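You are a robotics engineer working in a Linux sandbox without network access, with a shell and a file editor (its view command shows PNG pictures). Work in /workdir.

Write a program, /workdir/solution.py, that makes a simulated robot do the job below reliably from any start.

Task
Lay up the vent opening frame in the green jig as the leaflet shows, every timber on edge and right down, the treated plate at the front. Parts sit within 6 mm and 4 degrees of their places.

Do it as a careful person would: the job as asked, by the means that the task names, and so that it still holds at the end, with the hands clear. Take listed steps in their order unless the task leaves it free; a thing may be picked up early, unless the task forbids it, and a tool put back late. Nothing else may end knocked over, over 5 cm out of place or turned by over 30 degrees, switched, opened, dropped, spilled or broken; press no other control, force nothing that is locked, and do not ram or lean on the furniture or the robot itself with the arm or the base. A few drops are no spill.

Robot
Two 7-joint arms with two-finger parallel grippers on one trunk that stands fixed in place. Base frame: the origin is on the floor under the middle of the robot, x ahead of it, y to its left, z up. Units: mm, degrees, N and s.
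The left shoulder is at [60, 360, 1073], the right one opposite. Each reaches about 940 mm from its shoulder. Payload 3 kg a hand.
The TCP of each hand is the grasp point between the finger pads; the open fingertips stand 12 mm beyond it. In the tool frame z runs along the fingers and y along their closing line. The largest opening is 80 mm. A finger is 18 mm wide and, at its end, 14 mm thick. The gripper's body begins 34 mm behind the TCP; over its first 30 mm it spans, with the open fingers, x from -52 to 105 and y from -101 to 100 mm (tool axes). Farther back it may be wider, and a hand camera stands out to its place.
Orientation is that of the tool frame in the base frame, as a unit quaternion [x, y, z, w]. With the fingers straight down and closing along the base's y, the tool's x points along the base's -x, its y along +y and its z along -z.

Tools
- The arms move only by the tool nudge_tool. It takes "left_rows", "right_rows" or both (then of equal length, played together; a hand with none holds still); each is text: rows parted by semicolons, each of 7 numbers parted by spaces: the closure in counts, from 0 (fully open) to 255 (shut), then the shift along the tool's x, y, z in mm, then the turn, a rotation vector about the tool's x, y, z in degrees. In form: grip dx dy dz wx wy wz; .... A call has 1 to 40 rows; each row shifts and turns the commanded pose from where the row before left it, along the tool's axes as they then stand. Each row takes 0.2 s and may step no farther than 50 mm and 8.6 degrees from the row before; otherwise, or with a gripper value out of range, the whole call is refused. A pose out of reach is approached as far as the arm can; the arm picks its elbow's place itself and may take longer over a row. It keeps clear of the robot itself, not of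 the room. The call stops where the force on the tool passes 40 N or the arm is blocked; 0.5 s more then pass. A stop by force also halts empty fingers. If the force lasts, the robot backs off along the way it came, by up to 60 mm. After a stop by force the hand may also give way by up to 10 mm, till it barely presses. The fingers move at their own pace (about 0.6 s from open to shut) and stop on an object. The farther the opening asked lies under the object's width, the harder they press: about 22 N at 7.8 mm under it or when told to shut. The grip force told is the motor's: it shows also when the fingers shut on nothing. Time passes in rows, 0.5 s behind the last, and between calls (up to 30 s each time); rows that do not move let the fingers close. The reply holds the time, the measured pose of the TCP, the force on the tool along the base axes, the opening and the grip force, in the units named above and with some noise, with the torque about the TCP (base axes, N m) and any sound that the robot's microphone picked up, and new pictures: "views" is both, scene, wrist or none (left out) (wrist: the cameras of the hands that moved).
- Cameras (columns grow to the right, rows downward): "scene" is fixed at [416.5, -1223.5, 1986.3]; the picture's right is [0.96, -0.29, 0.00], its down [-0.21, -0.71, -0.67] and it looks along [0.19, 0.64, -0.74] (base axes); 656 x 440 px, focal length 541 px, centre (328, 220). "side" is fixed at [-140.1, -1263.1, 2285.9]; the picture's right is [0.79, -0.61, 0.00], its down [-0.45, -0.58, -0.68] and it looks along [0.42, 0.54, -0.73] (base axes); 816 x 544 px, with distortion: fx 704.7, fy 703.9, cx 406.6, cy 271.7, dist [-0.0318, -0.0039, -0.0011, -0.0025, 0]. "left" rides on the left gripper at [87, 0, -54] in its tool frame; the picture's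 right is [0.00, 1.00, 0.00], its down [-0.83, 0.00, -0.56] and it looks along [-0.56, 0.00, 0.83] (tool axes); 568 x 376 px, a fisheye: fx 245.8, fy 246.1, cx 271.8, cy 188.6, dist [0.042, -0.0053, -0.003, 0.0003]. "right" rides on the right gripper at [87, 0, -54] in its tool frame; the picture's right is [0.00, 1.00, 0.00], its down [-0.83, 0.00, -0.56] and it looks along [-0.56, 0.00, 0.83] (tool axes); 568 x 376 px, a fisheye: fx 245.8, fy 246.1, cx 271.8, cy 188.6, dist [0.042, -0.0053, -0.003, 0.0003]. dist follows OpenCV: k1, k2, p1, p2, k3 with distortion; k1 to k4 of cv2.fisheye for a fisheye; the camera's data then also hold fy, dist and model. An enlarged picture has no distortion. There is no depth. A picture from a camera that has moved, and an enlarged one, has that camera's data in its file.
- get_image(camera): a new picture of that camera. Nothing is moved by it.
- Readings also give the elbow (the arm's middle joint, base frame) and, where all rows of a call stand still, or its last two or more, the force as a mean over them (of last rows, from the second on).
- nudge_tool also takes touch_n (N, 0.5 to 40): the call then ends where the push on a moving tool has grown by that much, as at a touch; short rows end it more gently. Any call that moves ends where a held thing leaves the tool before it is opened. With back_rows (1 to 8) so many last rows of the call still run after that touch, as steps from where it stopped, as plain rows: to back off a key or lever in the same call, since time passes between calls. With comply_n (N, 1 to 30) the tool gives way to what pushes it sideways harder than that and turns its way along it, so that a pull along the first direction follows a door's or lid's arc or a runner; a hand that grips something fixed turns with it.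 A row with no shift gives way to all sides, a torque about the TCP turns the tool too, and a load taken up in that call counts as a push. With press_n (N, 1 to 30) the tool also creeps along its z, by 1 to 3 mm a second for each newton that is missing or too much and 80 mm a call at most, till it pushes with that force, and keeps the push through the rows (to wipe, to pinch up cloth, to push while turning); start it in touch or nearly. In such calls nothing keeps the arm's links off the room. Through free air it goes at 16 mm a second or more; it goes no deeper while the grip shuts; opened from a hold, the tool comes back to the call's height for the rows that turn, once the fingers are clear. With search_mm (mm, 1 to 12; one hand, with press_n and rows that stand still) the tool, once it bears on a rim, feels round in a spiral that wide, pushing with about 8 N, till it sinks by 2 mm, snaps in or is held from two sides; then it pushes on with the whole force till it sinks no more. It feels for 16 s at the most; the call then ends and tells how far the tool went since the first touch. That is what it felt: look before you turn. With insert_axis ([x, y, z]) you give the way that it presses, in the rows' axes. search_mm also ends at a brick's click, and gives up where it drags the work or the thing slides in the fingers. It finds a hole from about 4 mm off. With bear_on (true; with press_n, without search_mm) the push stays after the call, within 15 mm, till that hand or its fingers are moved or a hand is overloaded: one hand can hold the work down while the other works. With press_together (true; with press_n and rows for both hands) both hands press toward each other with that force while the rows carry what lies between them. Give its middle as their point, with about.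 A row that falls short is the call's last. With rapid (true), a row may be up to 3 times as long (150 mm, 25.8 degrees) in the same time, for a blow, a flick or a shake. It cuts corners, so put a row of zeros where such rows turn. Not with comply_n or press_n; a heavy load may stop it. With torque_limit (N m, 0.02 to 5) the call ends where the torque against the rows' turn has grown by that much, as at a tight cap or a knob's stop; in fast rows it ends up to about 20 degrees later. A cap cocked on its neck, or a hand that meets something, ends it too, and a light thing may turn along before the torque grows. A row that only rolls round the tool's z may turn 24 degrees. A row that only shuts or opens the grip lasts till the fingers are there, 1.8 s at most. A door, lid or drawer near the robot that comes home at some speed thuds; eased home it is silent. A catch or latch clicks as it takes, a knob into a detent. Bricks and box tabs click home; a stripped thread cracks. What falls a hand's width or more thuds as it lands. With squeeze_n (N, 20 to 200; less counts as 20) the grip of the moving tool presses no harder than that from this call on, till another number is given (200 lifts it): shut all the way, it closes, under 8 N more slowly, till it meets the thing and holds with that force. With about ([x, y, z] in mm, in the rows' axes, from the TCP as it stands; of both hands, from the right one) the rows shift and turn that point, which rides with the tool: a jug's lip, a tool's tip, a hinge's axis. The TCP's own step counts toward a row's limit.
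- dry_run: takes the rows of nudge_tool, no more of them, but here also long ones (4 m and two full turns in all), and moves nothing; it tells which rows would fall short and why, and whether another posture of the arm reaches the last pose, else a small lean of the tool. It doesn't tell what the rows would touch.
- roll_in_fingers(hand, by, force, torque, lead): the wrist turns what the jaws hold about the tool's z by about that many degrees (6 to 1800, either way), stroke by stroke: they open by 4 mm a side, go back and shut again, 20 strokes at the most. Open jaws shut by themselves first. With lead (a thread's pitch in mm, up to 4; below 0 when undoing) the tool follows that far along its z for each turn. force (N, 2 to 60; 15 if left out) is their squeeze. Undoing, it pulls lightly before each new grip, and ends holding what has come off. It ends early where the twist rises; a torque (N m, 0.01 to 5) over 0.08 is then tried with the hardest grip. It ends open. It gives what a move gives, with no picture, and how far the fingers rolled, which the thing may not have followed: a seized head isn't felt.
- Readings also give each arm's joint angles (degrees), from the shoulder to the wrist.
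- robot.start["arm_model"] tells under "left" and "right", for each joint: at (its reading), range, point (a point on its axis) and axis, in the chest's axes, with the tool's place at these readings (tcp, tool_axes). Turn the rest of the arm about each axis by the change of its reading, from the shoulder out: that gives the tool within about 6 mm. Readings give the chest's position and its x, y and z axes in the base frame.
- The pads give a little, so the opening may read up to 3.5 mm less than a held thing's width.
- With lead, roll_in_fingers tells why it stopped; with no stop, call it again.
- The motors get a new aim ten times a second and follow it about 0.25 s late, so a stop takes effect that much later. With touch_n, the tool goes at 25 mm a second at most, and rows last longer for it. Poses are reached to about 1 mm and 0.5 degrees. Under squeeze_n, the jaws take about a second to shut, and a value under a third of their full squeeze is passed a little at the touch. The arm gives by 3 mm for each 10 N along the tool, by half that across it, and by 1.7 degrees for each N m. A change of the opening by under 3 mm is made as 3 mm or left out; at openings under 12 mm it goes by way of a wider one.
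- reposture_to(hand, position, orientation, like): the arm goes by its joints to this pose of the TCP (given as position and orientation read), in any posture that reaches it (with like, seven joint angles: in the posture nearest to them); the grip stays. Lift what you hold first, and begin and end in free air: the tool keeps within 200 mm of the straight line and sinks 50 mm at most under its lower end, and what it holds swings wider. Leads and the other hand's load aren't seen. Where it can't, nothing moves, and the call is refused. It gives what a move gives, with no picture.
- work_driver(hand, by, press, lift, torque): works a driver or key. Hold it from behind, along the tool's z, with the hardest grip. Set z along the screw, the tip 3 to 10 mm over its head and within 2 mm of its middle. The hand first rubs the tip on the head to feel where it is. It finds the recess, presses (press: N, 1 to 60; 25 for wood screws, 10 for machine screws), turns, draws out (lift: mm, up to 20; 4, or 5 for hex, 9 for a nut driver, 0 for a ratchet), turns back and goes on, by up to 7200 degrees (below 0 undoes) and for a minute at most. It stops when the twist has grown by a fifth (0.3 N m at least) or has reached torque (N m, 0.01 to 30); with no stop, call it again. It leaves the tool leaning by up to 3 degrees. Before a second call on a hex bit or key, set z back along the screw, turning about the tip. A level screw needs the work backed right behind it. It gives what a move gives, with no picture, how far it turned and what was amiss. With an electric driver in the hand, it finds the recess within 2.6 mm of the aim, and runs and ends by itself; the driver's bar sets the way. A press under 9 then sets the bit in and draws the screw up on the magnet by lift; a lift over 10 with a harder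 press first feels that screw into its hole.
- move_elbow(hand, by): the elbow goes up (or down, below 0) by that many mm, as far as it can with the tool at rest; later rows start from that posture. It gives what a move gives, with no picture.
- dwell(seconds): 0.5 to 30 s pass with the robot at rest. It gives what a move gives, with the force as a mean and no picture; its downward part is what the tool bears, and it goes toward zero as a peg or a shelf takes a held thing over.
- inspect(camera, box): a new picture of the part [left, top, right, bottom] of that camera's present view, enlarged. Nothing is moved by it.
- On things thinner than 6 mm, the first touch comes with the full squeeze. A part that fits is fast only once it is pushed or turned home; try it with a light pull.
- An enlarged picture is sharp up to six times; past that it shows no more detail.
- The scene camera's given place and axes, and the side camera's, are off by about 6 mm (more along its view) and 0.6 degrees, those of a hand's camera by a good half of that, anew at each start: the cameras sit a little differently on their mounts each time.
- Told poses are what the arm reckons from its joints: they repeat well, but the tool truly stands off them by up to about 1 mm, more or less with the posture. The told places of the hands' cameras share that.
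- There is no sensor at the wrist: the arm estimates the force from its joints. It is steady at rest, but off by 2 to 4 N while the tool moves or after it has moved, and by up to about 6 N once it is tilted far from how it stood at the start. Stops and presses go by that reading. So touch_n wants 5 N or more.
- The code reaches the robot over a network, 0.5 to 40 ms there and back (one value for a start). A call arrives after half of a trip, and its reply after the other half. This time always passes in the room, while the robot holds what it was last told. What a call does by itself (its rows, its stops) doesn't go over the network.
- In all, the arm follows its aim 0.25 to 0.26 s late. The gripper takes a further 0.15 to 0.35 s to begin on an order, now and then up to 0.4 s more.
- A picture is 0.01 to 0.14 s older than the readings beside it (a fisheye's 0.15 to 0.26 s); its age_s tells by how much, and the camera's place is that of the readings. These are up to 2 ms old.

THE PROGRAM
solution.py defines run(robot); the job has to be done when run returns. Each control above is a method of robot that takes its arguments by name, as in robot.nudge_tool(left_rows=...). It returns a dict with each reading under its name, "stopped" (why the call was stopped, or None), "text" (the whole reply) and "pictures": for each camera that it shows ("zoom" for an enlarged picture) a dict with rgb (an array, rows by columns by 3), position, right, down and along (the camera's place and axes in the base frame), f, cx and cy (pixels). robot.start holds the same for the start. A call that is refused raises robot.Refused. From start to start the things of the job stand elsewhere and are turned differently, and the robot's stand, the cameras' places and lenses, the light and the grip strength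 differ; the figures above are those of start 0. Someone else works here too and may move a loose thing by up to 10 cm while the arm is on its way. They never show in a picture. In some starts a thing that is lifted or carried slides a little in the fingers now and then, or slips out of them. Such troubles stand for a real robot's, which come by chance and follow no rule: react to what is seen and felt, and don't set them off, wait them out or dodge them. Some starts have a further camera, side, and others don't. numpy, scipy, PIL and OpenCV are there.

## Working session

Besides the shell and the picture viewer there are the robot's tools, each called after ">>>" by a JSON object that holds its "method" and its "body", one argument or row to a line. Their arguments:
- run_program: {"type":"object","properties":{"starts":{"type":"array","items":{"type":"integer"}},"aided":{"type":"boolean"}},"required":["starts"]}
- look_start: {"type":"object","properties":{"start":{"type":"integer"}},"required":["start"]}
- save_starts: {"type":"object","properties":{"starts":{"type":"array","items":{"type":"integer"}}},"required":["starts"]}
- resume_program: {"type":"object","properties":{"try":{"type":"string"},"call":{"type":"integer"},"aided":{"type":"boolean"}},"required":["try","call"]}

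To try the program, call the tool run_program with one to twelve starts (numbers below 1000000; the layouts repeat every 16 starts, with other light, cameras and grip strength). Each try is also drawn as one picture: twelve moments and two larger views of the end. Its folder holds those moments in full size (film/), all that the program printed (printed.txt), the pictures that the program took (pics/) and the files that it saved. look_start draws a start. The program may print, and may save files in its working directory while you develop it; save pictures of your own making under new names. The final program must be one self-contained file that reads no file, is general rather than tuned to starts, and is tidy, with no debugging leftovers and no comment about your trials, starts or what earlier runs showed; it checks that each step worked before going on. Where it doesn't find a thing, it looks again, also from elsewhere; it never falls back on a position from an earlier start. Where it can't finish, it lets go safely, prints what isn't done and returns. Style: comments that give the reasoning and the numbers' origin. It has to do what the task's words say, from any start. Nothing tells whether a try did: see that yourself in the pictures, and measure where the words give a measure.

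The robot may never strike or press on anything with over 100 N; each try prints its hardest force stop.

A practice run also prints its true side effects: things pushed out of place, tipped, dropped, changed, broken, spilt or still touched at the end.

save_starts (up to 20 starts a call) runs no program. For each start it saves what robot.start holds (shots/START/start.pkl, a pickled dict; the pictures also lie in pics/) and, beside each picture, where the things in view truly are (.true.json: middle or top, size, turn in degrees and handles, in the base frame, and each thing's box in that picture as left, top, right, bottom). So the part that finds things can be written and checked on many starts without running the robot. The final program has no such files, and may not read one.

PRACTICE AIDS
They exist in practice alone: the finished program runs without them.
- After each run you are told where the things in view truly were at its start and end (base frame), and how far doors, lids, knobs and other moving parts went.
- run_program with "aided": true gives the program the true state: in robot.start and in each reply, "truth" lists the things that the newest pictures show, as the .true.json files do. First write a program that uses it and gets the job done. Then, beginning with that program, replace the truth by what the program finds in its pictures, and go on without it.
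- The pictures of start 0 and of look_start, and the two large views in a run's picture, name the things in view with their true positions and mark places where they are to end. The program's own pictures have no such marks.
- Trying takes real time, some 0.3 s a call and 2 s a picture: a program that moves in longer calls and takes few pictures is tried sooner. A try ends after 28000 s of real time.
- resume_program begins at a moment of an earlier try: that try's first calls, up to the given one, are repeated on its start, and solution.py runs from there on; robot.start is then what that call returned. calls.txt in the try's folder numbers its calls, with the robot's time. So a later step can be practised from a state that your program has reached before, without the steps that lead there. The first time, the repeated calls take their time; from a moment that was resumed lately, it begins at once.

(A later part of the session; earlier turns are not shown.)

```bash
cd /workdir; cat src/d_timbers.py src/e_arm.py
```

```text
# ---------------------------------------------------------------- finding timbers

CLEAR = 0.25                    # least clarity of a timber's edges for it to count as seen


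@functools.lru_cache(None)
def outline(kind, most=16):
    """Points along a timber's 12 edges, in its own frame; at most so many on each.

    With them come the edge's direction, the normals of its two faces and its chamfer.
    A cripple is a short length of 2x4 with its grain, and so its chamfers, upright.
    """
    half, grain, rows = Box.timber(kind).half, 2 if kind == "cripple" else 0, []
    for axis, s, t in itertools.product(range(3), (-1, 1), (-1, 1)):
        along, one, other = np.roll(np.eye(3), -axis, 0) * [[1], [s], [t]]
        reach = half[axis] - 7
        for u in np.linspace(-reach, reach, int(np.clip(reach / 7 * most / 16, most / 4, most))):
            rows.append([(one + other) * half + u * along, along, one, other,
                         np.full(3, CHAMFER * (axis == grain))])
    return np.array(rows).transpose(1, 0, 2)


def evidence(kind, p, R, views, blockers=(), only=slice(None)):
    """For each pose (p, R): the support that the views give each edge point, and its weight.

    The edges round the upper face count most: the others are often shaded or covered.
    """
    points, along, one, other, chamfer = (a[only] for a in outline(kind))
    turned = R.transpose(0, 2, 1)
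    points = (points - 0.4 * chamfer * (one + other)) @ turned + p[:, None]
    along, one, other = along @ turned, one @ turned, other @ turned
    total, count = 0.0, 0.0
    for view in views:
        sight = view.camera.p - points
        support, seen = view.support(points, along)
        seen &= ((sight * one).sum(-1) > 0) | ((sight * other).sum(-1) > 0)
        if blockers:
            # An edge that already belongs to a blocker can't be counted again.
            covered = hidden(points.reshape(-1, 3), view.camera.p, blockers, margin=3, skip=0)
            seen &= ~covered.reshape(seen.shape)
        total, count = total + support * seen, count + seen
    upper = np.maximum(one[..., 2], other[..., 2]) > 0.6
    return total / np.maximum(count, 1), np.minimum(count, 2) * np.where(upper, 0.5, 0.15)


def log_odds(support):
    """An edge that is seen speaks for a pose, and one that is missing strongly against it."""
    return np.log((support + 0.1) / 0.4)


def merit(kind, p, R, views, blockers=()):
    support, weight = evidence(kind, p, R, views, blockers)
    _, along, *_ = outline(kind)
    # The ends alone tell the kinds apart, so they weigh more than their length.
    stretch = np.where(along[:, 0] > 0, LENGTH[kind] / (along[:, 0] > 0).sum() * 4, 20.0)
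    return (log_odds(support) * weight * stretch).sum(-1)


def refine(timber, views, blockers=(), spans=(6, 4, 2.5), free=(0, 1, 2, 3, 4, 5), most=16):
    """Moves the timber till its edges lie on those in the views.

    Only the free ones of its six motions are fitted. Also returns the clarity (0 to 1) of
    the faintest of the four edges round its upper face; three of them must be in view.
    """
    points, along, one, other, chamfer = outline(timber.kind, most)
    pose, basis = timber.pose, np.eye(6)[list(free)]
    for span in spans:
        found, hits, looks = [], np.zeros(len(points)), np.zeros(len(points))
        upper = np.maximum(one @ pose.R[2], other @ pose.R[2]) > 0.6
        for view in views:
            sight = unit(pose.local(view.camera.p) - points)
            first, second = (sight * one).sum(1, keepdims=True), (sight * other).sum(1, keepdims=True)
            # A chamfer has two edges. Both are looked for together, if both can be seen.
            a, b = points - chamfer * other, points - chamfer * one
            bevel = first + second > 0
            a, b = np.where(bevel | (first > 0), a, b), np.where(bevel | (second > 0), b, a)
            seen = (np.maximum(first, second)[:, 0] > 0.03) & view.shows(pose.apply(a), blockers)
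            if not seen.any():
                continue
            way = along[seen] @ pose.R.T
            pixels, normal, offsets, slopes = view.slopes(pose.apply(a[seen]), way, span)
            twin = view.slopes(pose.apply(b[seen]), way, span)[3]
            strength = sum(np.sqrt(np.linalg.norm(s, axis=-1)) for s in (slopes, twin)) / 2
            shift, height = peaks(offsets, strength)
            sure = height ** 4 / (height ** 4 + FAINT ** 2)
            hits[seen] += sure
            looks[seen] += 1
            found.append((view, a[seen], pixels + shift[:, None] * normal,
                          normal * (sure * np.where(upper[seen], 1.0, 0.5))[:, None]))
        if not found:
            return timber, 0.0

        def residuals(x):
            moved = pose.nudged(x @ basis)
            return np.concatenate([((view.project(moved.apply(a)) - pixels) * normal).sum(1)
                                   for view, a, pixels, normal in found])

        pose = pose.nudged(robust_fit(residuals, np.zeros(len(basis)), span / 4, 0.1) @ basis)
    axis = abs(pose.R[2]).argmax()
    face = (one + other)[:, axis] * pose.R[2, axis] > 0
    edges = [face & ((one + other) @ way > 0) for i in range(3) if i != axis
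             for way in (np.eye(3)[i], -np.eye(3)[i])]
    clarities = [hits[edge].sum() / looks[edge].sum() for edge in edges if looks[edge].sum() > 1]
    return timber.at(pose), min(clarities) if len(clarities) > 2 else 0.0


def straight_edges(views, region):
    """The straight edges within the region that several views agree on, best first.

    An edge in one view spans a plane; two such planes meet in a line, which the other
    views must bear out. Each comes as its two end points.
    """
    fans = []
    for view in views:
        gray = np.clip((view.log[..., 1:].mean(-1) - 2.5) * 80, 0, 255).astype(np.uint8)
        ends = cv2.createLineSegmentDetector(cv2.LSD_REFINE_STD, 0.8, 0.6, 1.0).detect(gray)[0]
        ends = np.zeros((0, 2, 2)) if ends is None else ends.reshape(-1, 2, 2)
        long = np.linalg.norm(ends[:, 0] - ends[:, 1], axis=1) > 22
        fans.append(unit(view.rays(ends[long & (view.free[view.index(ends.mean(1))] > 0)])))
    lines = []
    for (one, rays), (other, others) in itertools.permutations(zip(views, fans), 2):
        normals = unit(np.cross(others[:, 0], others[:, 1]))
        depth = (normals @ (other.camera.p - one.camera.p)) / (rays @ normals.T + 1e-9)
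        ends = one.camera.p + depth.transpose(0, 2, 1)[..., None] * rays[:, None]
        sight = unit(ends.mean(2) - other.camera.p)
        within = (sight[..., None, :] * others).sum(-1).min(-1) > (others[:, 0] * others[:, 1]).sum(-1)
        across = abs(unit(np.cross(rays[:, 0], rays[:, 1])) @ normals.T) < np.cos(np.radians(6))
        inside = (abs(region.pose.local(ends)) < region.half).all((-1, -2))
        level = abs(unit(ends[:, :, 1] - ends[:, :, 0])[..., 2]) < 0.7
        lines.append(ends[within & across & inside & level])
    lines = np.concatenate(lines)
    way = lines[:, 1:] - lines[:, :1]
    points = lines[:, :1] + np.linspace(0, 1, 10)[:, None] * way
    agreed = sum((support - 0.4) * seen for support, seen in
                 (view.support(points, unit(way)) for view in views)).mean(1)
    worth = agreed * np.sqrt(np.linalg.norm(way[:, 0], axis=1))
    kept = []
    while len(kept) < 150 and len(worth) and worth.max() > 1.5:
        start, end = lines[worth.argmax()]
        kept.append((start, end))
        beside = np.linalg.norm(np.cross(lines - start, unit(end - start)), axis=-1).max(1)
        apart = np.linalg.norm(lines.mean(1) - (start + end) / 2, axis=1)
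        worth[(beside < 6) & (apart < np.linalg.norm(end - start) / 2 + 10)] = 0
    return kept


def guesses(kind, start, end, views):
    """The best poses of a timber that has this line as one of its edges."""
    half, way, middle = Box.timber(kind).half, unit(end - start), (start + end) / 2
    side = unit(np.cross(Z, way))
    rolls = np.array([turn(way, a) for a in range(0, 360, 5)]) @ np.array([way, side, np.cross(way, side)]).T
    for axis in (0, 2) if kind == "cripple" else (0,):
        if np.linalg.norm(end - start) > 2 * half[axis] + 25:
            continue
        R = np.tile(np.roll(rolls, axis, 2), (2, 1, 1))
        corner = np.repeat(np.roll([[0, 1, 1], [0, -1, 1]], axis, 1), len(rolls), 0) * (half - 1)
        p = middle - (R @ corner[..., None])[..., 0]
        points, along, *_ = outline(kind)
        near = (along[:, axis] > 0) & (abs(points[:, axis]) < 60)
        support, weight = evidence(kind, p, R, views, only=near)
        score = ((support - 0.3) * weight).sum(1)
        score[p[:, 2] - abs(R[:, 2]) @ half < BENCH - 10] = -np.inf
        score[::18] *= 1.2      # most timbers end up on a face
        for _ in range(3):
            k = score.argmax()
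            if score[k] > 0:
                slid = p[k] + np.outer(np.arange(-half[axis], half[axis], 3.0), way)
                merits = merit(kind, slid, np.tile(R[k], (len(slid), 1, 1)), views)
                yield merits.max(), Pose(slid[merits.argmax()], R[k])
            score[np.linalg.norm(p - p[k], axis=1) < 15] = -np.inf


def by_outline(kinds, views, region, rest, up):
    """Guesses at timbers that lie level at the height rest, with their axis number up upright.

    The edges of all views are laid over each other in the plane of the upper face, and
    its rectangle is tried at every place and heading.
    """
    step, depth = 2.0, Box.timber("cripple").half[up]
    size = int(2 * np.linalg.norm(region.half[:2]) / step)
    span = (np.arange(size) - size / 2) * step
    grid = np.stack(np.meshgrid(span, span, [rest + 2 * depth]), -1)[:, :, 0]
    inside = (abs(grid[..., :2]) < region.half[:2]).all(-1)
    origin = np.append(region.pose.p[:2], 0)
    odds = np.zeros((TURNS, size, size), np.float32)
    for k in range(TURNS):
        seen = [view.support(grid[inside] + origin, turn(Z, 180 * k / TURNS) @ X) for view in views]
        count = sum(free for _, free in seen)
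        support = sum(support * free for support, free in seen) / np.maximum(count, 1)
        odds[k][inside] = log_odds(support) * np.minimum(count, 2)
    axes = np.roll(np.eye(3), 2 - up, 0)
    hits = []
    for heading in range(180):
        warp = cv2.getRotationMatrix2D((size / 2, size / 2), heading, 1)
        ways = [cv2.warpAffine(odds[round(a * TURNS / 180) % TURNS], warp, (size, size))
                for a in (heading, heading + 90)]
        for kind in set(kinds):
            half = np.rint((axes @ Box.timber(kind).half - 1)[:2] / step).astype(int)
            score = 0.0
            for i, way in enumerate(ways):
                window = np.where(np.arange(2) == i, 2 * half[i] - 3, 1)
                # As in merit, a short side counts for at least 80 mm.
                side = cv2.blur(way, tuple(window.tolist())) * max(half[i], 20)
                score = score + np.roll(side, half[1 - i], i) + np.roll(side, -half[1 - i], i)
            for _ in range(3):
                _, best, _, (u, v) = cv2.minMaxLoc(score)
                cv2.circle(score, (u, v), 12, 0, -1)
                R = turn(Z, heading)
                hits.append((best, kind, Pose(origin + R @ (span[u], span[v], rest + depth), R @ axes)))
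    return distinct(hits, 8)


def distinct(hits, most):
    """Of (score, kind, pose): for each kind, the best that aren't nearly the same place."""
    kept = {}
    for score, kind, pose in sorted(hits, key=lambda hit: -hit[0]):
        guess, others = Box.timber(kind, pose), kept.setdefault(kind, [])
        if score > 0 and len(others) < most and gaps([guess], FIXED).min() > -9 and not any(
                same_place(guess, other, 12) for other in others):
            others.append(guess)
    return [guess for others in kept.values() for guess in others]


def by_edges(kinds, views, region, known):
    """Guesses at timbers that lie anyhow, from their straight edges."""
    return distinct([(score, kind, pose) for a, b in straight_edges(views, region)
                     if gaps([Box(Pose((a + b) / 2), (0, 0, 0))], JIG + known).min() > 2
                     for kind in set(kinds) for score, pose in guesses(kind, a, b, views)
                     if gaps([Box.timber(kind, pose)], FIXED + known).min() > -9], 30)


def same_place(one, other, tolerance):
    apart = np.linalg.norm(one.corners()[:, None] - other.corners(), axis=-1)
    return apart.min(1).max() < tolerance


def levelled(timber, solids):
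    """The timber turned square onto its lowest face, at rest on what is under it."""
    R = timber.pose.R
    axis = abs(R[2]).argmax()
    up = R[:, axis] * np.sign(R[2, axis])
    square = turn(unit(np.cross(up, Z)), np.degrees(np.arccos(min(up[2], 1.0)))) @ R
    # The upper face is what was seen best, so its middle stays where it is.
    top = timber.pose.p + up * timber.half[axis]
    levels = [b.heights()[1] + 2 * timber.half[axis] for b in solids]
    top[2] = min(levels, key=lambda z: abs(z - top[2]))
    return timber.at(Pose(top - Z * timber.half[axis], square)), axis


def fits(guess, views, known):
    """The guess fitted freely and, if it is nearly level, also fitted as lying level."""
    free = refine(guess, views, JIG + known)[0] if not guess.level() else guess
    yield free
    level, axis = levelled(free, FIXED + known)
    if abs(free.pose.R[2]).max() > np.cos(np.radians(20)) and same_place(free, level, 30):
        yield refine(level, views, JIG + known, free=[(axis + 1) % 3, (axis + 2) % 3, axis + 3])[0]


def choose(candidates, kinds, views, known):
    """The best supported set of candidates that can all be there at once, and at rest."""
    # Treated wood has a greenness of 0.12 and more, plain wood of 0.04 at the most.
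    treated = {timber: greenness(timber, views) > 0.08 for timber in candidates}

    def worth(timber, others):
        gap = gaps([timber], FIXED + others)[0]
        level = timber.level()
        if gap.min() < -5 or treated[timber] != (timber.kind == "sole plate"):
            return 0.0
        borne = (gap < 5).sum() >= (1 if level else 2)
        return merit(timber.kind, timber.pose.p[None], timber.pose.R[None], views,
                     JIG + others)[0] * (1.0 if level else 0.9) * (1.0 if borne else 0.6)

    def greedy(power):
        found, total, rest = [], 0.0, candidates
        while True:
            taken = [t.kind for t in found]
            rest = [t for t in rest if taken.count(t.kind) < kinds.count(t.kind)]
            worths = np.array([worth(t, known + found) for t in rest])
            # A clear outline earns 0.7 for each mm of its length, one made of other edges 0.2.
            sizes = np.array([2 * LENGTH[t.kind] + 180 for t in rest])
            ranks = worths / sizes ** power * (worths > 0.25 * sizes)
            if not ranks.any():
                return total, found
            found.append(rest.pop(ranks.argmax()))
            found[-1].score = worths[ranks.argmax()]
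            total += worths[ranks.argmax()]

    # Longest first may join two timbers into one; clearest first may take a part for the whole.
    return max(greedy(0), greedy(1), key=lambda result: result[0])[1]


def search(kinds, views, region, known, fallen, hunches=()):
    """Finds timbers of these kinds in the region: standing on the bench or, if fallen, anyhow."""
    hunches = [*hunches, *by_outline(kinds, views, region, BENCH, 2)]
    if fallen:
        hunches += by_edges(kinds, views, region, known)
    return choose([t for guess in hunches for t in fits(guess, views, known)], kinds, views, known)


def greenness(timber, views):
    """How much green stands out on the timber's upper face, whatever the light's warmth."""
    axis = abs(timber.pose.R[2]).argmax()
    points = np.outer(np.linspace(-0.8, 0.8, 15) * timber.half[0], X)
    points[:, axis] = timber.half[axis] * np.sign(timber.pose.R[2, axis])
    points = timber.pose.apply(points)
    colours = np.concatenate([v.colours(v.project(points))[v.shows(points)] for v in views])
    return np.median(colours @ (-0.5, 1, -0.5)) if len(colours) else 0.0


def in_fingers(held, view, pushed):
    """Where a held timber sits now, from a view in the tool's frame, and how well that fits.

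    The pads fix its side faces, so it can only have swung between them, or slid down, or
    up if it was pushed. This shows in the width and taper of its top face, which is some
    50 mm from the camera.
    """
    points, along, one, other, chamfer = outline(held.kind, 64)
    top = (np.maximum(one[:, 2], other[:, 2]) > 0) & (abs(points[:, 0]) < 150)
    upward = one[:, 2:] > 0
    outer = (points - chamfer * np.where(upward, one, other))[top]
    inner = (points - chamfer * np.where(upward, other, one))[top]
    down = -held.pose.R[:, 2]

    def best(slides, swings, skews):
        # A little sideways play takes up what is left of the camera's mounting error.
        shifts = (np.outer(slides, down)[:, None] + np.outer(np.arange(-0.9, 1, 0.3), Y)).reshape(-1, 1, 3)
        found = []
        for swing, skew in itertools.product(swings, skews):
            swung = Pose(R=turn(Y, swing) @ turn(down, skew)) @ held.pose
            way = along[top] @ swung.R.T
            outline_seen, seen = view.support(swung.apply(outer) + shifts, way)
            chamfer_seen, _ = view.support(swung.apply(inner) + shifts, way)
            scores = ((2 * outline_seen + chamfer_seen) * seen).sum(1) / (3 * seen.sum(1) + 30)
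            k = scores.argmax()
            found.append((scores[k] * (1 - abs(swing) / 60), shifts[k, 0] @ down, swing))
        return max(found)

    _, slide, swing = best(np.arange(-8 if pushed else -1, 24, 0.5), np.arange(-15, 15.1, 0.5), [0])
    score, slide, swing = best(slide + np.arange(-2, 2.1, 0.25), swing + np.arange(-2, 2.1, 0.2),
                               np.arange(-0.6, 0.7, 0.2))
    return held.at((Pose(R=turn(Y, swing)) @ held.pose).shifted(slide * down)), score


# ---------------------------------------------------------------- the arms

class Mishap(Exception):
    """Things aren't as they were thought to be around this place: look there again."""

    def __init__(self, why, place):
        super().__init__(why)
        self.place = np.array(place, float)


class Stuck(Exception):
    """There is no way to go on."""


def hand_boxes(tool, opening):
    """The hand at this pose: the fingers, their backs, which taper by 12 degrees, then the
    gripper's body, the camera and the wrist."""
    parts = [Box(Pose((0, side * (opening / 2 + 7), -11)), (9.5, 7, 11 + TIP)) for side in (-1, 1)]
    parts += [Box(Pose((0, side * (opening / 2 + 13), -12), turn(X, side * 12)), (10.5, 7, 23))
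              for side in (-1, 1)]
    parts += [Box.spanning(-52, 105, -101, 101, -64, -34), Box.spanning(-60, 120, -105, 105, -150, -64),
              Box.spanning(-110, 110, -110, 110, -270, -150)]
    return [box.at(tool @ box.pose) for box in parts]


class Arm:
    """One arm. Its poses are in the jig's frame, as this arm's own camera has found it."""

    def __init__(self, robot, name):
        self.robot, self.name = robot, name
        self.side = 1 if name == "left" else -1
        self.frame, self.error = Pose(), np.zeros(6)
        self.read(robot.start)
        self.aim = self.told    # the commanded pose, which the rows move on from
        self.opening = 80.0
        self.held = None        # the timber in the fingers, in the tool's frame

    def read(self, reply):
        axes = Rotation.from_quat(reply[self.name + "_orientation"]).as_matrix()
        self.told = Pose(reply[self.name + "_position"], axes)
        self.width = reply[self.name + "_gripper_width"]
        self.force = np.array(reply[self.name + "_wrist_force"])

    @property
    def pose(self):
        return self.frame.inv() @ self.told

    @property
    def shoulder(self):
        return self.frame.local(SHOULDER[self.name])

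    def twist(self, R):
        """The hand's turn about the vertical, counted the way in which the wrist has room."""
        M = R @ DOWN
        angle = np.degrees(np.arctan2(M[1, 0] - M[0, 1], M[0, 0] + M[1, 1]))
        return (135 - self.side * angle) % 360 - 135

    def reaches(self, pose):
        way = pose.p - WRIST_BACK * pose.R[:, 2] - self.shoulder
        x, y, z = way @ pose.R
        last = -self.side * np.degrees(np.arctan2(way[1], way[0])) - self.twist(pose.R)
        return (WRIST_NEAR < np.hypot(z, np.hypot(x, y) - WRIST_SIDE) < WRIST_REACH
                and LAST_JOINT[0] < last < LAST_JOINT[1])

    def between(self, one, other, part):
        """The pose part of the way from one to the other, never through the wrist's dead end."""
        swing = self.side * (self.twist(one.R) - self.twist(other.R))
        rest = turn_of(one.R.T @ turn(Z, -swing) @ other.R)
        return Pose(one.p + part * (other.p - one.p), turn(Z, part * swing) @ one.R @ turn(rest, part))

    def rows(self, poses, step, spin):
        """Rows through the poses, of step mm and spin degrees at most, easing in and out."""
        path = [self.aim] + [self.frame @ pose for pose in poses]
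        marks = np.cumsum([0] + [
            max(np.linalg.norm(b.p - a.p) / step, 1e-3,
                2 * np.linalg.norm(turn_of(a.R.T @ self.between(a, b, 0.5).R)) / spin)
            for a, b in zip(path, path[1:])])
        count = int(np.ceil(marks[-1])) + 2 * (marks[-1] > 0.3)
        speeds = np.minimum(np.minimum(np.arange(count), np.arange(count)[::-1]) + 1, 3)
        rows, last = [], path[0]
        for mark in np.cumsum(speeds) / speeds.sum() * marks[-1]:
            k = min(np.searchsorted(marks, mark), len(poses))
            pose = self.between(path[k - 1], path[k], (mark - marks[k - 1]) / (marks[k] - marks[k - 1]))
            change, last = last.inv() @ pose, pose
            rows.append([*change.p, *turn_of(change.R)])
        return rows

    def words(self, rows):
        closure = round(255 * (1 - self.opening / 80))
        text = "; ".join(f"{closure} " + " ".join(f"{v:.4f}" for v in row) for row in rows)
        return {self.name + "_rows": text}

    def play(self, rows, **options):
        """Runs the rows and tells whether they were stopped."""
        for i in range(0, len(rows), 40):
            reply = self.robot.nudge_tool(**self.words(rows[i:i + 40]), **options)
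            self.read(reply)
            for row in rows[i:i + 40]:
                self.aim = self.aim.nudged(row)
            off = self.aim.inv() @ self.told
            twisted = np.linalg.norm(turn_of(off.R))
            # A stop, or a row out of reach, ends the call and leaves the aim about at the tool.
            stopped = reply["stopped"] or "out of reach" in reply["text"]
            if stopped or np.linalg.norm(off.p) > 8 or twisted > 4:
                self.aim = Pose(self.told.p, self.told.R if twisted > 1 else self.aim.R)
            if self.held and (self.width < 2 * self.held_half - 6 or "left the tool" in (reply["stopped"] or "")):
                place, self.held = (self.pose @ self.held.pose).p, None
                raise Mishap("a timber slipped from the fingers", place)
            if stopped:
                return True
        return False

    def move(self, *poses, step=40.0, spin=7.5):
        """Goes through free air."""
        if self.play(self.rows(poses, step, spin)):
            raise Mishap("the arm was held up", self.pose.p)
        # A pose is met within 0.5 mm, so what stays over several moves is a slip of the aim.
        off = self.aim.inv() @ self.told
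        self.aim = self.aim.nudged([*(0.5 * off.p), *(0.25 * turn_of(off.R))])

    def feel(self, *poses, force, step=5.0, spin=2.0):
        """Goes slowly and tells whether a push of this force has stopped it."""
        return self.play(self.rows(poses, step, spin), touch_n=force)

    def grip(self, opening):
        """Sets the fingers, and waits out their 0.75 s of delay and 0.6 s of travel."""
        if opening != self.opening:
            self.opening = opening
            self.play([np.zeros(6)] * 6)

    def drawn_in(self, pose):
        """The pose, moved toward the shoulder as far as it takes to come within reach."""
        inward = unit((self.shoulder - pose.p) * (1, 1, 0))
        return next(filter(self.reaches, (pose.shifted(d * inward) for d in range(0, 400, 10))), pose)

    def travel(self, pose, height):
        """Takes the empty hand to the pose, with the TCP at least at this height on the way."""
        here = self.pose
        if np.linalg.norm((here.p - pose.p)[:2]) < 15 and abs(turn_of(here.R.T @ pose.R)).max() < 5:
            return self.move(pose)
        up, over = (p.shifted(Z * max(height - p.p[2], 0)) for p in (here, pose))
        if here.p[2] < height:
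            self.move(self.drawn_in(up))
        self.move(*(self.drawn_in(self.between(up, over, part)) for part in np.linspace(0.1, 1, 10)))
        if pose.p[2] < height:
            self.move(pose)

    def picture(self, box=WIDE, frame=None):
        # Pictures are up to 0.26 s old, so the arm must have stood for that long.
        self.play([np.zeros(6)] * 2)
        reply = self.robot.inspect(camera=self.name, box=box)
        return View(reply["pictures"]["zoom"], self.told.p, self.width,
                    frame or self.frame, self.error)

    def look(self, eye, points, height):
        """A view of the points from the eye, or from as near to it as the arm reaches."""
        options, here = [], self.twist(self.pose.R)
        inward = unit((self.shoulder - eye) * (1, 1, 0))
        for pull, twist, lean in itertools.product(range(0, 400, 20), range(-30, 181, 30), (0, 15, 30)):
            R = turn(Z, -self.side * twist) @ DOWN @ turn(Y, lean)
            pose = Pose(eye + pull * inward - R @ MOUNT.p, R)
            if self.reaches(pose):
                u, v, w = (pose @ MOUNT).local(points).T
                # The wide picture, less its lower part, where the fingers are.
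                shown = (abs(u) < 0.97 * w) & (v > -1.25 * w) & (v < 0.35 * w)
                options.append((pull - 300 * shown.mean() + 0.2 * (abs(twist - here) + lean), pose))
        if not options:
            raise Stuck(f"the {self.name} hand can't look at {np.round(eye)}")
        self.travel(min(options, key=lambda option: option[0])[1], height)
        return self.picture()

    def take(self, timber):
        """Shuts the fingers on the timber. They centre it and square it up."""
        seat = self.pose.inv() @ timber.pose
        across = abs(seat.R[1]).argmax()
        self.grip(0.0)
        if abs(self.width - 2 * timber.half[across]) > 5:
            raise Mishap("the fingers didn't find the timber's sides", timber.pose.p)
        normal = seat.R[:, across] * np.sign(seat.R[1, across])
        square = turn(unit(np.cross(normal, Y)), np.degrees(np.arccos(min(normal[1], 1.0))))
        self.held = timber.at(Pose(square @ seat.p * (1, 0, 1), square @ seat.R))
        self.held_half = timber.half[across]

    def check_hold(self, pushed=False):
        """Looks how the held timber sits in the fingers; tells by how many degrees it swung."""
        if abs(self.held.pose.R[1, 1]) < 0.9 or abs(self.held.pose.R[2, 2]) < 0.8:
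            return 0.0          # held askew to be stood up: the top face isn't in view
        now, score = in_fingers(self.held, self.picture(CLOSE, self.told), pushed)
        swing = turn_of(now.pose.R @ self.held.pose.R.T)[1]
        # A true fit scores 0.3 and more, and errs by up to 1.5 mm and 1 degree.
        if score < 0.25 or (abs(swing) < 1.2 and np.linalg.norm(now.pose.p - self.held.pose.p) < 2):
            return 0.0
        self.held = now
        return swing

    def holding(self, pose):
        """The tool's pose that puts the held timber at this pose."""
        return pose @ self.held.pose.inv()

    def carried(self):
        return self.held.at(self.pose @ self.held.pose)

    def let_go(self, opening):
        timber, self.held = self.carried(), None
        self.grip(opening)
        return timber
```

```bash
cd /workdir; cat src/f_plan.py src/g_job.py
```

```text
# ---------------------------------------------------------------- planning

DIP = 12.0                      # how deep an end is set in before it is pushed home
HEADROOM = 24.0                 # under a carried timber, which may slide in the fingers


class Slot:
    """A timber's place in the jig, and the way into it.

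    The end that points toward goes in first, at the height entry, where the timber first
    meets something; it is then aside by so many mm from the wall that it comes to lie beside.
    """

    def __init__(self, step, kind, x, y, toward, beside, entry, aside):
        self.step, self.kind, self.toward, self.beside = step, kind, toward, beside
        self.entry, self.aside = entry, aside
        self.box = Box.timber(kind, Pose((x, y, HIGH / 2), np.array([toward, np.cross(Z, toward), Z]).T))
        # Leading by two dips keeps the other end a dip clear. A cripple's far end is free.
        self.tilt = 0.0 if kind == "cripple" else np.degrees(2 * DIP / LENGTH[kind])

    def posed(self, flip, roll, height, along=0.0, across=0.0, tilt=0.0):
        """The timber on its way in. It rolls toward the robot where the arm is too short."""
        foot = self.box.pose.p * (1, 1, 0)
        pose = self.box.pose @ Pose(R=turn(Z, flip))
        pose = pose.turned(Y, -roll, foot - X * THICK / 2)
        pose = pose.turned(np.cross(Z, self.toward), tilt, foot + self.toward * self.box.half[0] + Z * DIP)
        return pose.shifted(Z * height + along * self.toward + across * self.beside)

    def holds(self, timber):
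        """Whether the timber sits here: within 6 mm and 4 degrees, less what the eye may err."""
        seat = self.box.pose.inv() @ timber.pose
        return (timber.kind == self.kind and np.linalg.norm(seat.p) < 5
                and abs(np.diag(seat.R)).min() > np.cos(np.radians(3))
                and timber.heights()[1] < HIGH + 4)


# In the leaflet's order. The places follow from the jig, with 1 mm of play at every joint.
SLOTS = [Slot(1, "sole plate", -162, 0, Y, -X, RIM, 0),
         Slot(2, "top plate", 162, 0, -Y, X, RIM, 3),
         Slot(3, "king stud", 0, -222, -X, -Y, HIGH, 3),
         Slot(3, "king stud", 0, 222, -X, Y, HIGH, 3),
         Slot(4, "header", 123, 0, -Y, X, HIGH, 4),
         Slot(5, "header", 84, 0, -Y, X, HIGH, 4),
         Slot(6, "jack stud", -39, 183, -X, Y, HIGH, 4),
         Slot(6, "jack stud", -39, -183, -X, -Y, HIGH, 4),
         Slot(7, "cripple", -107, 144, -X, Y, HIGH, 4),
         Slot(7, "cripple", -107, 0, -X, 0 * Y, HIGH, 0),
         Slot(7, "cripple", -107, -144, -X, -Y, HIGH, 4),
         Slot(8, "sill", -52, 0, -Y, -X, HIGH, 4)]
FRAME = [slot.box for slot in SLOTS]

Grasp = collections.namedtuple("Grasp", "cost tool opening")   # the tool in the timber's frame
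Plan = collections.namedtuple("Plan", "cost arm timber grasp goal slot flip roll")


def upright(timber):
    """The same timber, its axes relabelled so that z doesn't point down."""
    return timber.at(timber.pose @ Pose(R=turn(X, 180))) if timber.pose.R[2, 2] < 0 else timber


def grasps(arm, timber, solids):
    """The grasps by which the arm can lift the timber, cheapest first.

    A deep grip from straight above the middle is best. Leaning the hand and gripping off the
    middle gain reach; a cripple that has fallen over takes a steep lean to be stood up.
    """
    # The pads hold about 0.12 N m against swinging; the wood weighs 0.0154 N a mm.
    offsets = [u for u in (0, -10, 10, -20, 20, -28, 28)
               if abs(u) * LENGTH[timber.kind] * 0.0154 < 90 and abs(u) < timber.half[0] - 12]
    steep = bool(timber.kind == "cripple" and timber.tilt() > 45)
    leans = [*range(-30, 31, 5)] + [-50, -40, 40, 50] * steep
    found = []
    for spin, lean, depth, offset in itertools.product(
            range(0, 360, 90 if steep else 180), leans, (18, 12, 8, 4) + (30,) * steep, offsets):
        tool = Pose((offset, 0, HIGH / 2 - depth), turn(Z, spin) @ DOWN @ turn(Y, lean))
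        pose = timber.pose @ tool
        if pose.R[2, 2] > -0.55 or not (arm.reaches(pose) and arm.reaches(pose.shifted(70 * Z))):
            continue
        width = 2 * timber.half[1 - spin // 90 % 2]
        for play in (14, 9, 6):
            hand = hand_boxes(pose, min(width + play, 80))
            # The fingers' backs may ease a neighbour aside by a little, but their tips must fit.
            room = gaps(hand, solids).min(1) - (0.5, 0.5, -3, -3, 3, 3, 3)
            if gaps(hand[4:], [timber]).min() > 3 and room.min() > 0:
                cost = 0.4 * abs(lean) + abs(18 - depth) + 0.6 * abs(offset) + 0.5 * (14 - play)
                cost += 3 * max(4 - room[2:4].min(), 0)
                found.append(Grasp(cost + 4 * max(12 - depth, 0), tool, min(width + play, 80)))
                break
    return sorted(found, key=lambda grasp: grasp.cost)


def release_height(tool, solids, opening):
    """How far above this pose the hand must stay, as its fingers don't fit between timbers."""
    return next((h for h in range(60)
                 if gaps(hand_boxes(tool.shifted(h * Z), opening), solids).min() > 2), np.inf)


def effort(arm, timber, grasp, goal):
    """The cost of a grasp, and of carrying and turning the timber with it."""
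    first, last = (arm.twist((pose @ grasp.tool).R) for pose in (timber.pose, goal))
    return (grasp.cost + 0.1 * abs(first - last) + 0.02 * abs(first)
            + 0.1 * np.linalg.norm(goal.p - timber.pose.p) + 0.03 * np.linalg.norm(goal.p - arm.shoulder))


def into_slot(arm, timber, options, slot, solids):
    """The plans that take the timber straight to the slot."""
    for grasp, flip in itertools.product(options, (0, 180)):
        if abs(grasp.tool.R[1, 1]) < 0.9:
            continue
        for roll in (0, 3, 6, 9, 12) if slot.toward[1] else (0,):
            goal = slot.posed(flip, roll, HIGH + HEADROOM + 5, -4, -slot.aside, slot.tilt)
            down = slot.posed(flip, roll, 0) @ grasp.tool
            if arm.reaches(goal @ grasp.tool) and arm.reaches(down):
                drop = release_height(down, solids, THICK + 10)
                if drop < 30:
                    cost = effort(arm, timber, grasp, goal) + 1.5 * roll + 0.5 * drop
                    yield Plan(cost, arm, timber, grasp, goal, slot, flip, roll)
                break


def onto_bench(arm, timber, options, solids, area, helper):
    """The plans that stand the timber on a free spot of the area, near the helper arm."""
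    (x0, y0), (x1, y1) = area
    spots = [timber.at(Pose((x, y, BENCH + HIGH / 2), turn(Z, heading)))
             for x in np.arange(x0, x1, 20) for y in np.arange(y0, y1, 15)
             for heading in (0, -15, 15, -30, 30, 90) if abs(y) > BOARD[1] + 30]
    things = [solid for solid in solids if solid is not TABLE]
    room = np.concatenate([gaps(spots[i:i + 500], things).min(1) for i in range(0, len(spots), 500)])

    def price(spot, gap):
        # Within 740 mm of its shoulder, an arm takes a timber from straight above.
        beyond = np.linalg.norm((spot.pose.p - helper.shoulder)[:2]) - 740
        return 2 * max(beyond, 0) + 2 * max(35 - gap, 0)

    priced = sorted(((price(spot, gap), spot) for spot, gap in zip(spots, room) if gap > 14),
                    key=lambda pair: pair[0] + 0.1 * np.linalg.norm(pair[1].pose.p - timber.pose.p))

    def plans():
        for (extra, spot), grasp, flip in itertools.product(priced, options[:12], (0, 180)):
            goal = spot.pose @ Pose(R=turn(Z, flip))
            down = goal @ grasp.tool
            if (arm.reaches(down) and arm.reaches(down.shifted(130 * Z))
                    and gaps(hand_boxes(down, grasp.opening), solids).min() > 4):
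                yield Plan(extra + effort(arm, timber, grasp, goal), arm, timber, grasp, goal, None, flip, 0)

    return itertools.islice(plans(), 400) if options else ()


def route(arm, timber, tool, goal, solids):
    """The timber's poses from where it is to above the goal, as low as is safe.

    It turns before it travels if it can: across the rows it has the most to rest on. To
    swing clear of the leaflet it may first have to be drawn toward the robot.
    """
    def raised(pose, level):
        return pose.shifted(Z * max(level - timber.at(pose).heights()[0], 0))

    def clear(one, other):
        tools = [arm.between(one @ tool, other @ tool, part) for part in np.linspace(0, 1, 25)]
        sagging = [timber.at((t @ tool.inv()).shifted((9 - HEADROOM) * Z)) for t in tools]
        hands = [box for t in tools[::2] for box in hand_boxes(t, THICK)]
        return all(map(arm.reaches, tools)) and all(
            gaps(boxes, solids).min() > 8 for boxes in (sagging, hands))

    lowest = max(timber.heights()[0] + HEADROOM, BENCH + 2 * HEADROOM)
    levels = {round(max(solid.heights()[1] + HEADROOM, lowest)) for solid in solids}
    for level, pull, part in sorted(itertools.product(levels, (0, 70, 140), (0, 0.5, 1)),
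                                    key=lambda way: way[0] + 0.8 * way[1] + way[2]):
        start, end = raised(timber.pose, level), raised(goal, level)
        back = start.shifted(-pull * X)
        middle = raised(Pose([*(back.p + part * (end.p - back.p))[:2], 0], end.R), level)
        if clear(back, middle) and clear(middle, end) and (not pull or clear(start, back)):
            return start, back, middle, end
    return None

# ---------------------------------------------------------------- the job

class Job:
    def __init__(self, robot):
        self.arms = [Arm(robot, "right"), Arm(robot, "left")]
        self.timbers = []       # those whose place is known, apart from one in a hand
        self.leaflet = None
        self.area = None        # corners of the part of the bench on which timbers stood
        self.parked = set()

    # ------------------------------------------------------------ moving about

    def height(self):
        """A height at which the empty hand clears everything, even with a lean."""
        return max([HIGH] + [t.heights()[1] for t in self.timbers]) + 55

    def park(self, arm):
        """Takes the arm up and out to its side, where the other one never comes."""
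        if arm not in self.parked:
            rest = arm.frame.inv() @ Pose(PARKING[arm.name], DOWN)
            arm.travel(rest, min(max(self.height(), arm.pose.p[2] + 40), rest.p[2]))
            self.parked.add(arm)

    def use(self, arm):
        self.park(next(other for other in self.arms if other is not arm))
        self.parked.discard(arm)
        return arm

    def nearest(self, place):
        return min(self.arms, key=lambda arm: np.linalg.norm(arm.shoulder - place))

    def others(self, timber):
        return [t for t in self.timbers if t is not timber]

    def solids(self, timber=None):
        """All that the hand and this timber must keep clear of."""
        return FIXED + [self.leaflet] + self.others(timber)

    # ------------------------------------------------------------ getting to know the bench

    def find_jig(self, arm):
        """The jig's frame within some mm, from views down onto the bench."""
        for x, y in ((560, -150), (560, 0), (560, -350), (680, -150)):
            R = DOWN @ turn(Y, 10)
            arm.travel(Pose(np.array([x, y, 1250]) - R @ MOUNT.p, R), 0)
            frame = spot_jig(arm.picture(), heights=range(740, 901, 20))
            if frame:
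                return frame
        raise Stuck("the jig wasn't found")

    def calibrate(self, arm):
        """Fixes the jig's frame for this arm, and the error of its camera's mount.

        Views with the hand turned both ways tell the two apart; a touch gives the height.
        """
        views = []
        for x, y, z, twist, lean in ((-130, 60, 330, 0, 10), (-130, 150, 210, 0, 0),
                                     (-110, 90, 210, 90, 0), (-40, 170, 320, 90, 10),
                                     (30, 130, 300, 180, 5), (20, 150, 230, 180, 10)):
            R = turn(Z, -arm.side * twist) @ DOWN @ turn(Y, lean)
            arm.travel(Pose((x, arm.side * y, z) - R @ MOUNT.p, R), self.height())
            views.append(arm.picture())
        arm.frame, arm.error, _ = calibrate(views, arm.frame, False)
        above = Pose((16, arm.side * 110, RIM + TIP + 25), turn(Z, -arm.side * 90) @ DOWN)
        arm.opening = 0.0
        arm.travel(above, self.height())
        if not arm.feel(above.shifted(-50 * Z), force=7, step=2):
            raise Stuck("the jig's vent block wasn't felt where it was seen")
        arm.frame = arm.frame.shifted(Z * (arm.pose.p[2] - RIM - TIP))
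        arm.frame, arm.error, miss = calibrate(views, arm.frame, True)
        arm.opening = 80.0
        arm.move(above.shifted(100 * Z))
        if miss > 1.0:          # a good fit misses by 0.3 pixels
            raise Stuck("the jig's edges weren't made out")

    def missing(self):
        kinds = [slot.kind for slot in SLOTS]
        for timber in self.timbers:
            kinds.remove(timber.kind)
        return kinds

    def survey(self, arm):
        """Finds the timbers that stand on this arm's side of the jig."""
        views = []
        for x, y in ((-100, 390), (70, 420), (70, 580), (-100, 560)):
            patch = Box(Pose((x + 30, arm.side * (y + 20), HIGH)), (260, 170, 0))
            views.append(arm.look(np.array([x, arm.side * y, 390]), patch.corners(), self.height()))
        region = Box.spanning(-400, 400, arm.side * 270, arm.side * 720, BENCH - 5, 140)
        self.timbers += search(self.missing(), views, region, self.timbers, False)

    def rescan(self, place):
        """Looks round a place, to check the timbers known there and find those that are missing."""
        arm = self.use(self.nearest(place))
        arm.opening = 80.0
        region = Box(Pose((*place[:2], 100)), (380, 380, 125))
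        patch = Box(Pose((*place[:2], HIGH)), (170, 170, 0)).corners()
        views = [arm.look(np.array([place[0] + x, place[1] + y, 400]), patch, 260)
                 for x, y in ((-110, -90), (50, -80), (-20, 0), (50, 80), (-110, 90))]
        doubted = [t for t in self.timbers if self.recheck(t, views) is False]
        self.timbers = [t for t in self.timbers if t not in doubted]
        if self.missing():
            self.timbers += search(self.missing(), views, region, self.timbers, True, doubted)
        # One that was only covered by another is still where it was.
        for timber in doubted:
            if (timber.kind in self.missing() and gaps([timber], FIXED + self.timbers).min() > -5
                    and self.recheck(timber, views) is not False):
                self.timbers.append(timber)

    def recheck(self, timber, views):
        """Whether the views show the timber about where it was; None if they show too little."""
        blockers = JIG + self.others(timber)
        top = timber.corners()[np.argsort(timber.corners()[:, 2])[4:]]
        if (sum(view.shows(top, blockers) for view in views) > 1).sum() < 4:
            return None
        fitted, clarity = self.fit(timber, views)
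        if clarity > CLEAR:
            timber.pose = fitted.pose
        return bool(clarity > CLEAR)

    def fit(self, timber, views):
        """The timber fitted to the views; one that rests on a face is kept level."""
        axis = abs(timber.pose.R[2]).argmax()
        free = [(axis + 1) % 3, (axis + 2) % 3, axis + 3] if timber.level() else range(6)
        return refine(timber, views, JIG + self.others(timber), (9, 6, 4, 2.5), free, 32)

    def find_missing(self, place=None):
        """Looks at the place, then all over the bench, till all twelve timbers are known."""
        if place is not None:
            self.rescan(place)
        places = [np.array([x, y, 0.0]) for x in (-100, 120) for y in range(-600, 601, 240)]
        for other in sorted(places, key=lambda p: np.linalg.norm(p - (0 if place is None else place))):
            if self.missing():
                self.rescan(other)
        if self.missing():
            raise Stuck("not found: " + ", ".join(self.missing()))

    # ------------------------------------------------------------ one timber

    def pick(self, plan):
        """Looks at the timber closely, grips it and carries it to above its goal."""
        arm, timber, grasp = self.use(plan.arm), plan.timber, plan.grasp
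        arm.opening = grasp.opening
        top = timber.heights()[1]
        ends = timber.pose.apply(np.outer((-1, 1), X * timber.half[0]) + Z * HIGH / 2)
        end = min(ends, key=lambda point: np.linalg.norm(point - arm.shoulder))
        eyes = [[*end[:2], top + 150]]
        if not timber.level():
            eyes += [timber.pose.p + (0, 0, 230) + side * 70 * unit(np.cross(Z, timber.pose.R[:, 0]))
                     for side in (-1, 1)]
        views = [arm.look(np.array(eye), [end, timber.pose.p], self.height()) for eye in eyes]
        timber.pose = self.fit(timber, views)[0].pose

        def back(by):
            pose = timber.pose @ grasp.tool
            return pose.shifted(by * (timber.pose.R[:, 2] if timber.tilt() < 45 else -pose.R[:, 2]))

        arm.travel(back(70), self.height())
        views.append(arm.picture())
        fitted, clarity = self.fit(timber, views)
        if clarity < CLEAR or not same_place(timber, fitted, 8):
            self.timbers.remove(timber)
            raise Mishap("a timber isn't where it was", timber.pose.p)
        timber.pose = fitted.pose
        arm.move(back(HIGH / 2 - grasp.tool.p[2] + TIP + 10))
        self.timbers.remove(timber)
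        if arm.feel(back(0), force=12):
            raise Mishap("the fingers met something", timber.pose.p)
        arm.take(timber)
        way = route(arm, arm.carried(), arm.held.pose.inv(), plan.goal, self.solids())
        if way is None:
            raise Mishap("there is no way to carry a timber", timber.pose.p)
        arm.move(arm.holding(way[0]), step=20)
        arm.check_hold()
        arm.move(*map(arm.holding, way), step=22, spin=6)

    def set_down(self, plan):
        arm = plan.arm
        arm.check_hold()
        arm.move(arm.holding(plan.goal.shifted(16 * Z)), step=20)
        arm.feel(arm.holding(plan.goal.shifted(-3 * Z)), force=10, step=3)
        timber = arm.let_go(plan.grasp.opening)
        self.timbers.append(timber.at(Pose([*timber.pose.p[:2], plan.goal.p[2]], plan.goal.R)))
        arm.move(arm.pose.shifted(60 * Z), step=15)

    def insert(self, plan):
        """Sets the timber in one end first, pushes that end home, and lowers the other.

        That finds the slot from 2.5 mm off lengthwise; sideways the chamfers guide it by 3 mm.
        """
        arm, slot = plan.arm, plan.slot
        opening = min(THICK + 10 + 3 * plan.roll, 80)
        sideways = np.cross(Z, slot.toward)
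        snug = 0.0 if slot.tilt else 2.0     # a cripple stays pushed against the sole plate
        shift = np.zeros(3)

        def at(*place):
            return arm.holding(slot.posed(plan.flip, plan.roll, *place).shifted(shift))

        for miss in (0, 2, -2, 0):
            shift = shift @ slot.toward * slot.toward + miss * sideways
            arm.check_hold()
            arm.move(at(slot.entry + DIP + 4, -4, -slot.aside, slot.tilt), step=15)
            deep = slot.entry - DIP
            stopped = arm.feel(at(deep, -4, -slot.aside, slot.tilt), at(deep, 2.5, -slot.aside, slot.tilt),
                               at(deep, 2.5, -slot.aside, 0), at(deep - 5, snug, -slot.aside, 0),
                               at(deep - 8, snug, 0.5, 0), force=25, step=3, spin=0.6)
            swing = arm.check_hold(stopped)
            if abs(swing) > 2.5 and slot.tilt:
                # It has caught at one end, so it belongs nearer to the other, now lower one.
                shift -= 2 * slot.toward * np.sign(arm.carried().pose.R[:, 0] @ slot.toward
                                                   * arm.carried().pose.R[2, 0])
            elif not stopped:
                height = release_height(at(0, snug, 0.5), self.solids(), opening)
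                last = at(height or -1.5, snug, 0.5)
                if snug and height:
                    # Let go upright beside a stud, a cripple topples away from the sole plate.
                    last = at(height - 2, -3.5, 0, 4)
                if arm.feel(last, force=18):
                    arm.check_hold(True)
                if arm.carried().pose.p[2] - HIGH / 2 < height + 6 + plan.roll / 3:
                    break
            arm.move(arm.pose.shifted(Z * (slot.entry + DIP + 4 - arm.carried().heights()[0])), step=10)
        else:
            raise Stuck(f"the {slot.kind} doesn't go into its place")
        timber = arm.let_go(opening)
        self.timbers.append(timber.at(slot.posed(plan.flip, 0, 0)))
        arm.move(arm.pose.shifted(60 * Z), step=15)
        self.examine(arm, self.timbers[-1])

    def examine(self, arm, timber):
        """Measures from both sides how a timber has come to rest in its slot."""
        middle, across = timber.pose.p * (1, 1, 0), timber.pose.R[:, 1]
        top = timber.corners()[1::2]
        height = HIGH + max(170, 1.1 * timber.half[0])
        views = [arm.look(middle + side * 60 * across + height * Z, top, self.height()) for side in (-1, 1)]
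        blockers = JIG + self.others(timber)
        fitted, clarity = refine(timber, views, blockers, (5, 4, 2.5), (0, 1, 2, 4, 5), 32)
        if clarity < CLEAR or not any(slot.holds(fitted) for slot in SLOTS):
            self.timbers.remove(timber)
            raise Mishap("a timber doesn't sit as it should", timber.pose.p)
        timber.pose = Pose([*fitted.pose.p[:2], HIGH / 2], turn(Z, fitted.pose.heading()))

    # ------------------------------------------------------------ the order of work

    def loose(self):
        return [t for t in self.timbers if not any(slot.holds(t) for slot in SLOTS)]

    def open_slots(self):
        return [slot for slot in SLOTS if not any(map(slot.holds, self.timbers))]

    def best(self, plans):
        """The cheapest of the plans for which there is a route; a high route costs more."""
        best = None
        for plan in sorted(plans, key=lambda plan: plan.cost)[:40]:
            if best and plan.cost >= best.cost - 5:
                break
            way = route(plan.arm, plan.timber, plan.grasp.tool, plan.goal, self.solids(plan.timber))
            if way:
                cost = plan.cost + 0.5 * max(way[0].p[2] - 1.5 * HIGH - HEADROOM, 0)
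                best = plan._replace(cost=cost) if not best or cost < best.cost else best
        return best

    def move_aside(self, timbers, helper):
        """Stands one of the timbers on a free spot near the helper arm, if there is a way."""
        plan = self.best(plan for arm in self.arms for t in timbers for plan in onto_bench(
            arm, t, grasps(arm, t, self.solids(t)), self.solids(t) + FRAME, self.area, helper))
        if plan:
            self.pick(plan)
            self.set_down(plan)
        return bool(plan)

    def advance(self):
        """Makes one move toward filling a slot of the leaflet's next step."""
        self.timbers = [upright(t) for t in self.timbers]
        # A cripple far back takes a leaning hand, for which the finished frame leaves no room.
        for timber in self.loose():
            if timber.kind == "cripple" and not any(
                    grasps(arm, timber, FIXED + FRAME) for arm in self.arms):
                if self.move_aside([timber], self.nearest(timber.pose.p)):
                    return
        slots = [slot for slot in self.open_slots() if slot.step == self.open_slots()[0].step]
        wanted = [t for t in self.loose() if t.kind == slots[0].kind]
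        options = [(arm, t, grasps(arm, t, self.solids(t))) for arm in self.arms for t in wanted]
        plan = self.best(plan for arm, t, found in options for slot in slots
                         for plan in into_slot(arm, t, found, slot, self.solids(t)))
        if plan:
            self.pick(plan)
            self.insert(plan)
        elif not self.move_aside(wanted, self.nearest(slots[0].box.pose.p)):
            raise Stuck(f"no {slots[0].kind} can be gripped")

    def withdraw(self):
        """After a mishap: frees the hand at work and takes it up."""
        for arm in self.arms:
            if arm not in self.parked:
                if arm.held:
                    arm.feel(arm.pose.shifted(-Z * (arm.carried().heights()[0] - BENCH + 3)), force=10)
                    arm.held = None
                if arm.opening < THICK:
                    arm.grip(THICK + 10)
                arm.move(arm.pose.shifted(Z * max(200 - arm.pose.p[2], 20)), step=15)

    def work(self):
        right, left = self.arms
        frame = self.find_jig(self.use(right))
        for arm in self.arms:
            arm.frame = frame
        for arm in self.arms:
            self.calibrate(self.use(arm))
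            self.survey(arm)
            left.frame = left.frame if arm is left else right.frame
        self.leaflet = find_leaflet([left.look(np.array([-80, y, 400]), [(400, 50, 100), (500, 50, 260)], 200)
                                     for y in (200, 20)])
        self.find_missing()
        middles = np.array([t.pose.p[:2] for t in self.timbers])
        self.area = middles.min(0) + (20, 0), middles.max(0)
        for _ in range(45):     # fourteen moves do it when nothing goes wrong
            if not self.open_slots():
                return
            try:
                self.advance()
            except Mishap as mishap:
                self.withdraw()
                self.find_missing(mishap.place)


def run(robot):
    job = Job(robot)
    try:
        job.work()
    except (Stuck, Mishap, robot.Refused) as trouble:
        print("Stopped:", trouble)
        job.withdraw()
    for arm in job.arms:
        job.park(arm)
    if job.open_slots():
        print("Not in place:", ", ".join(slot.kind for slot in job.open_slots()))
```

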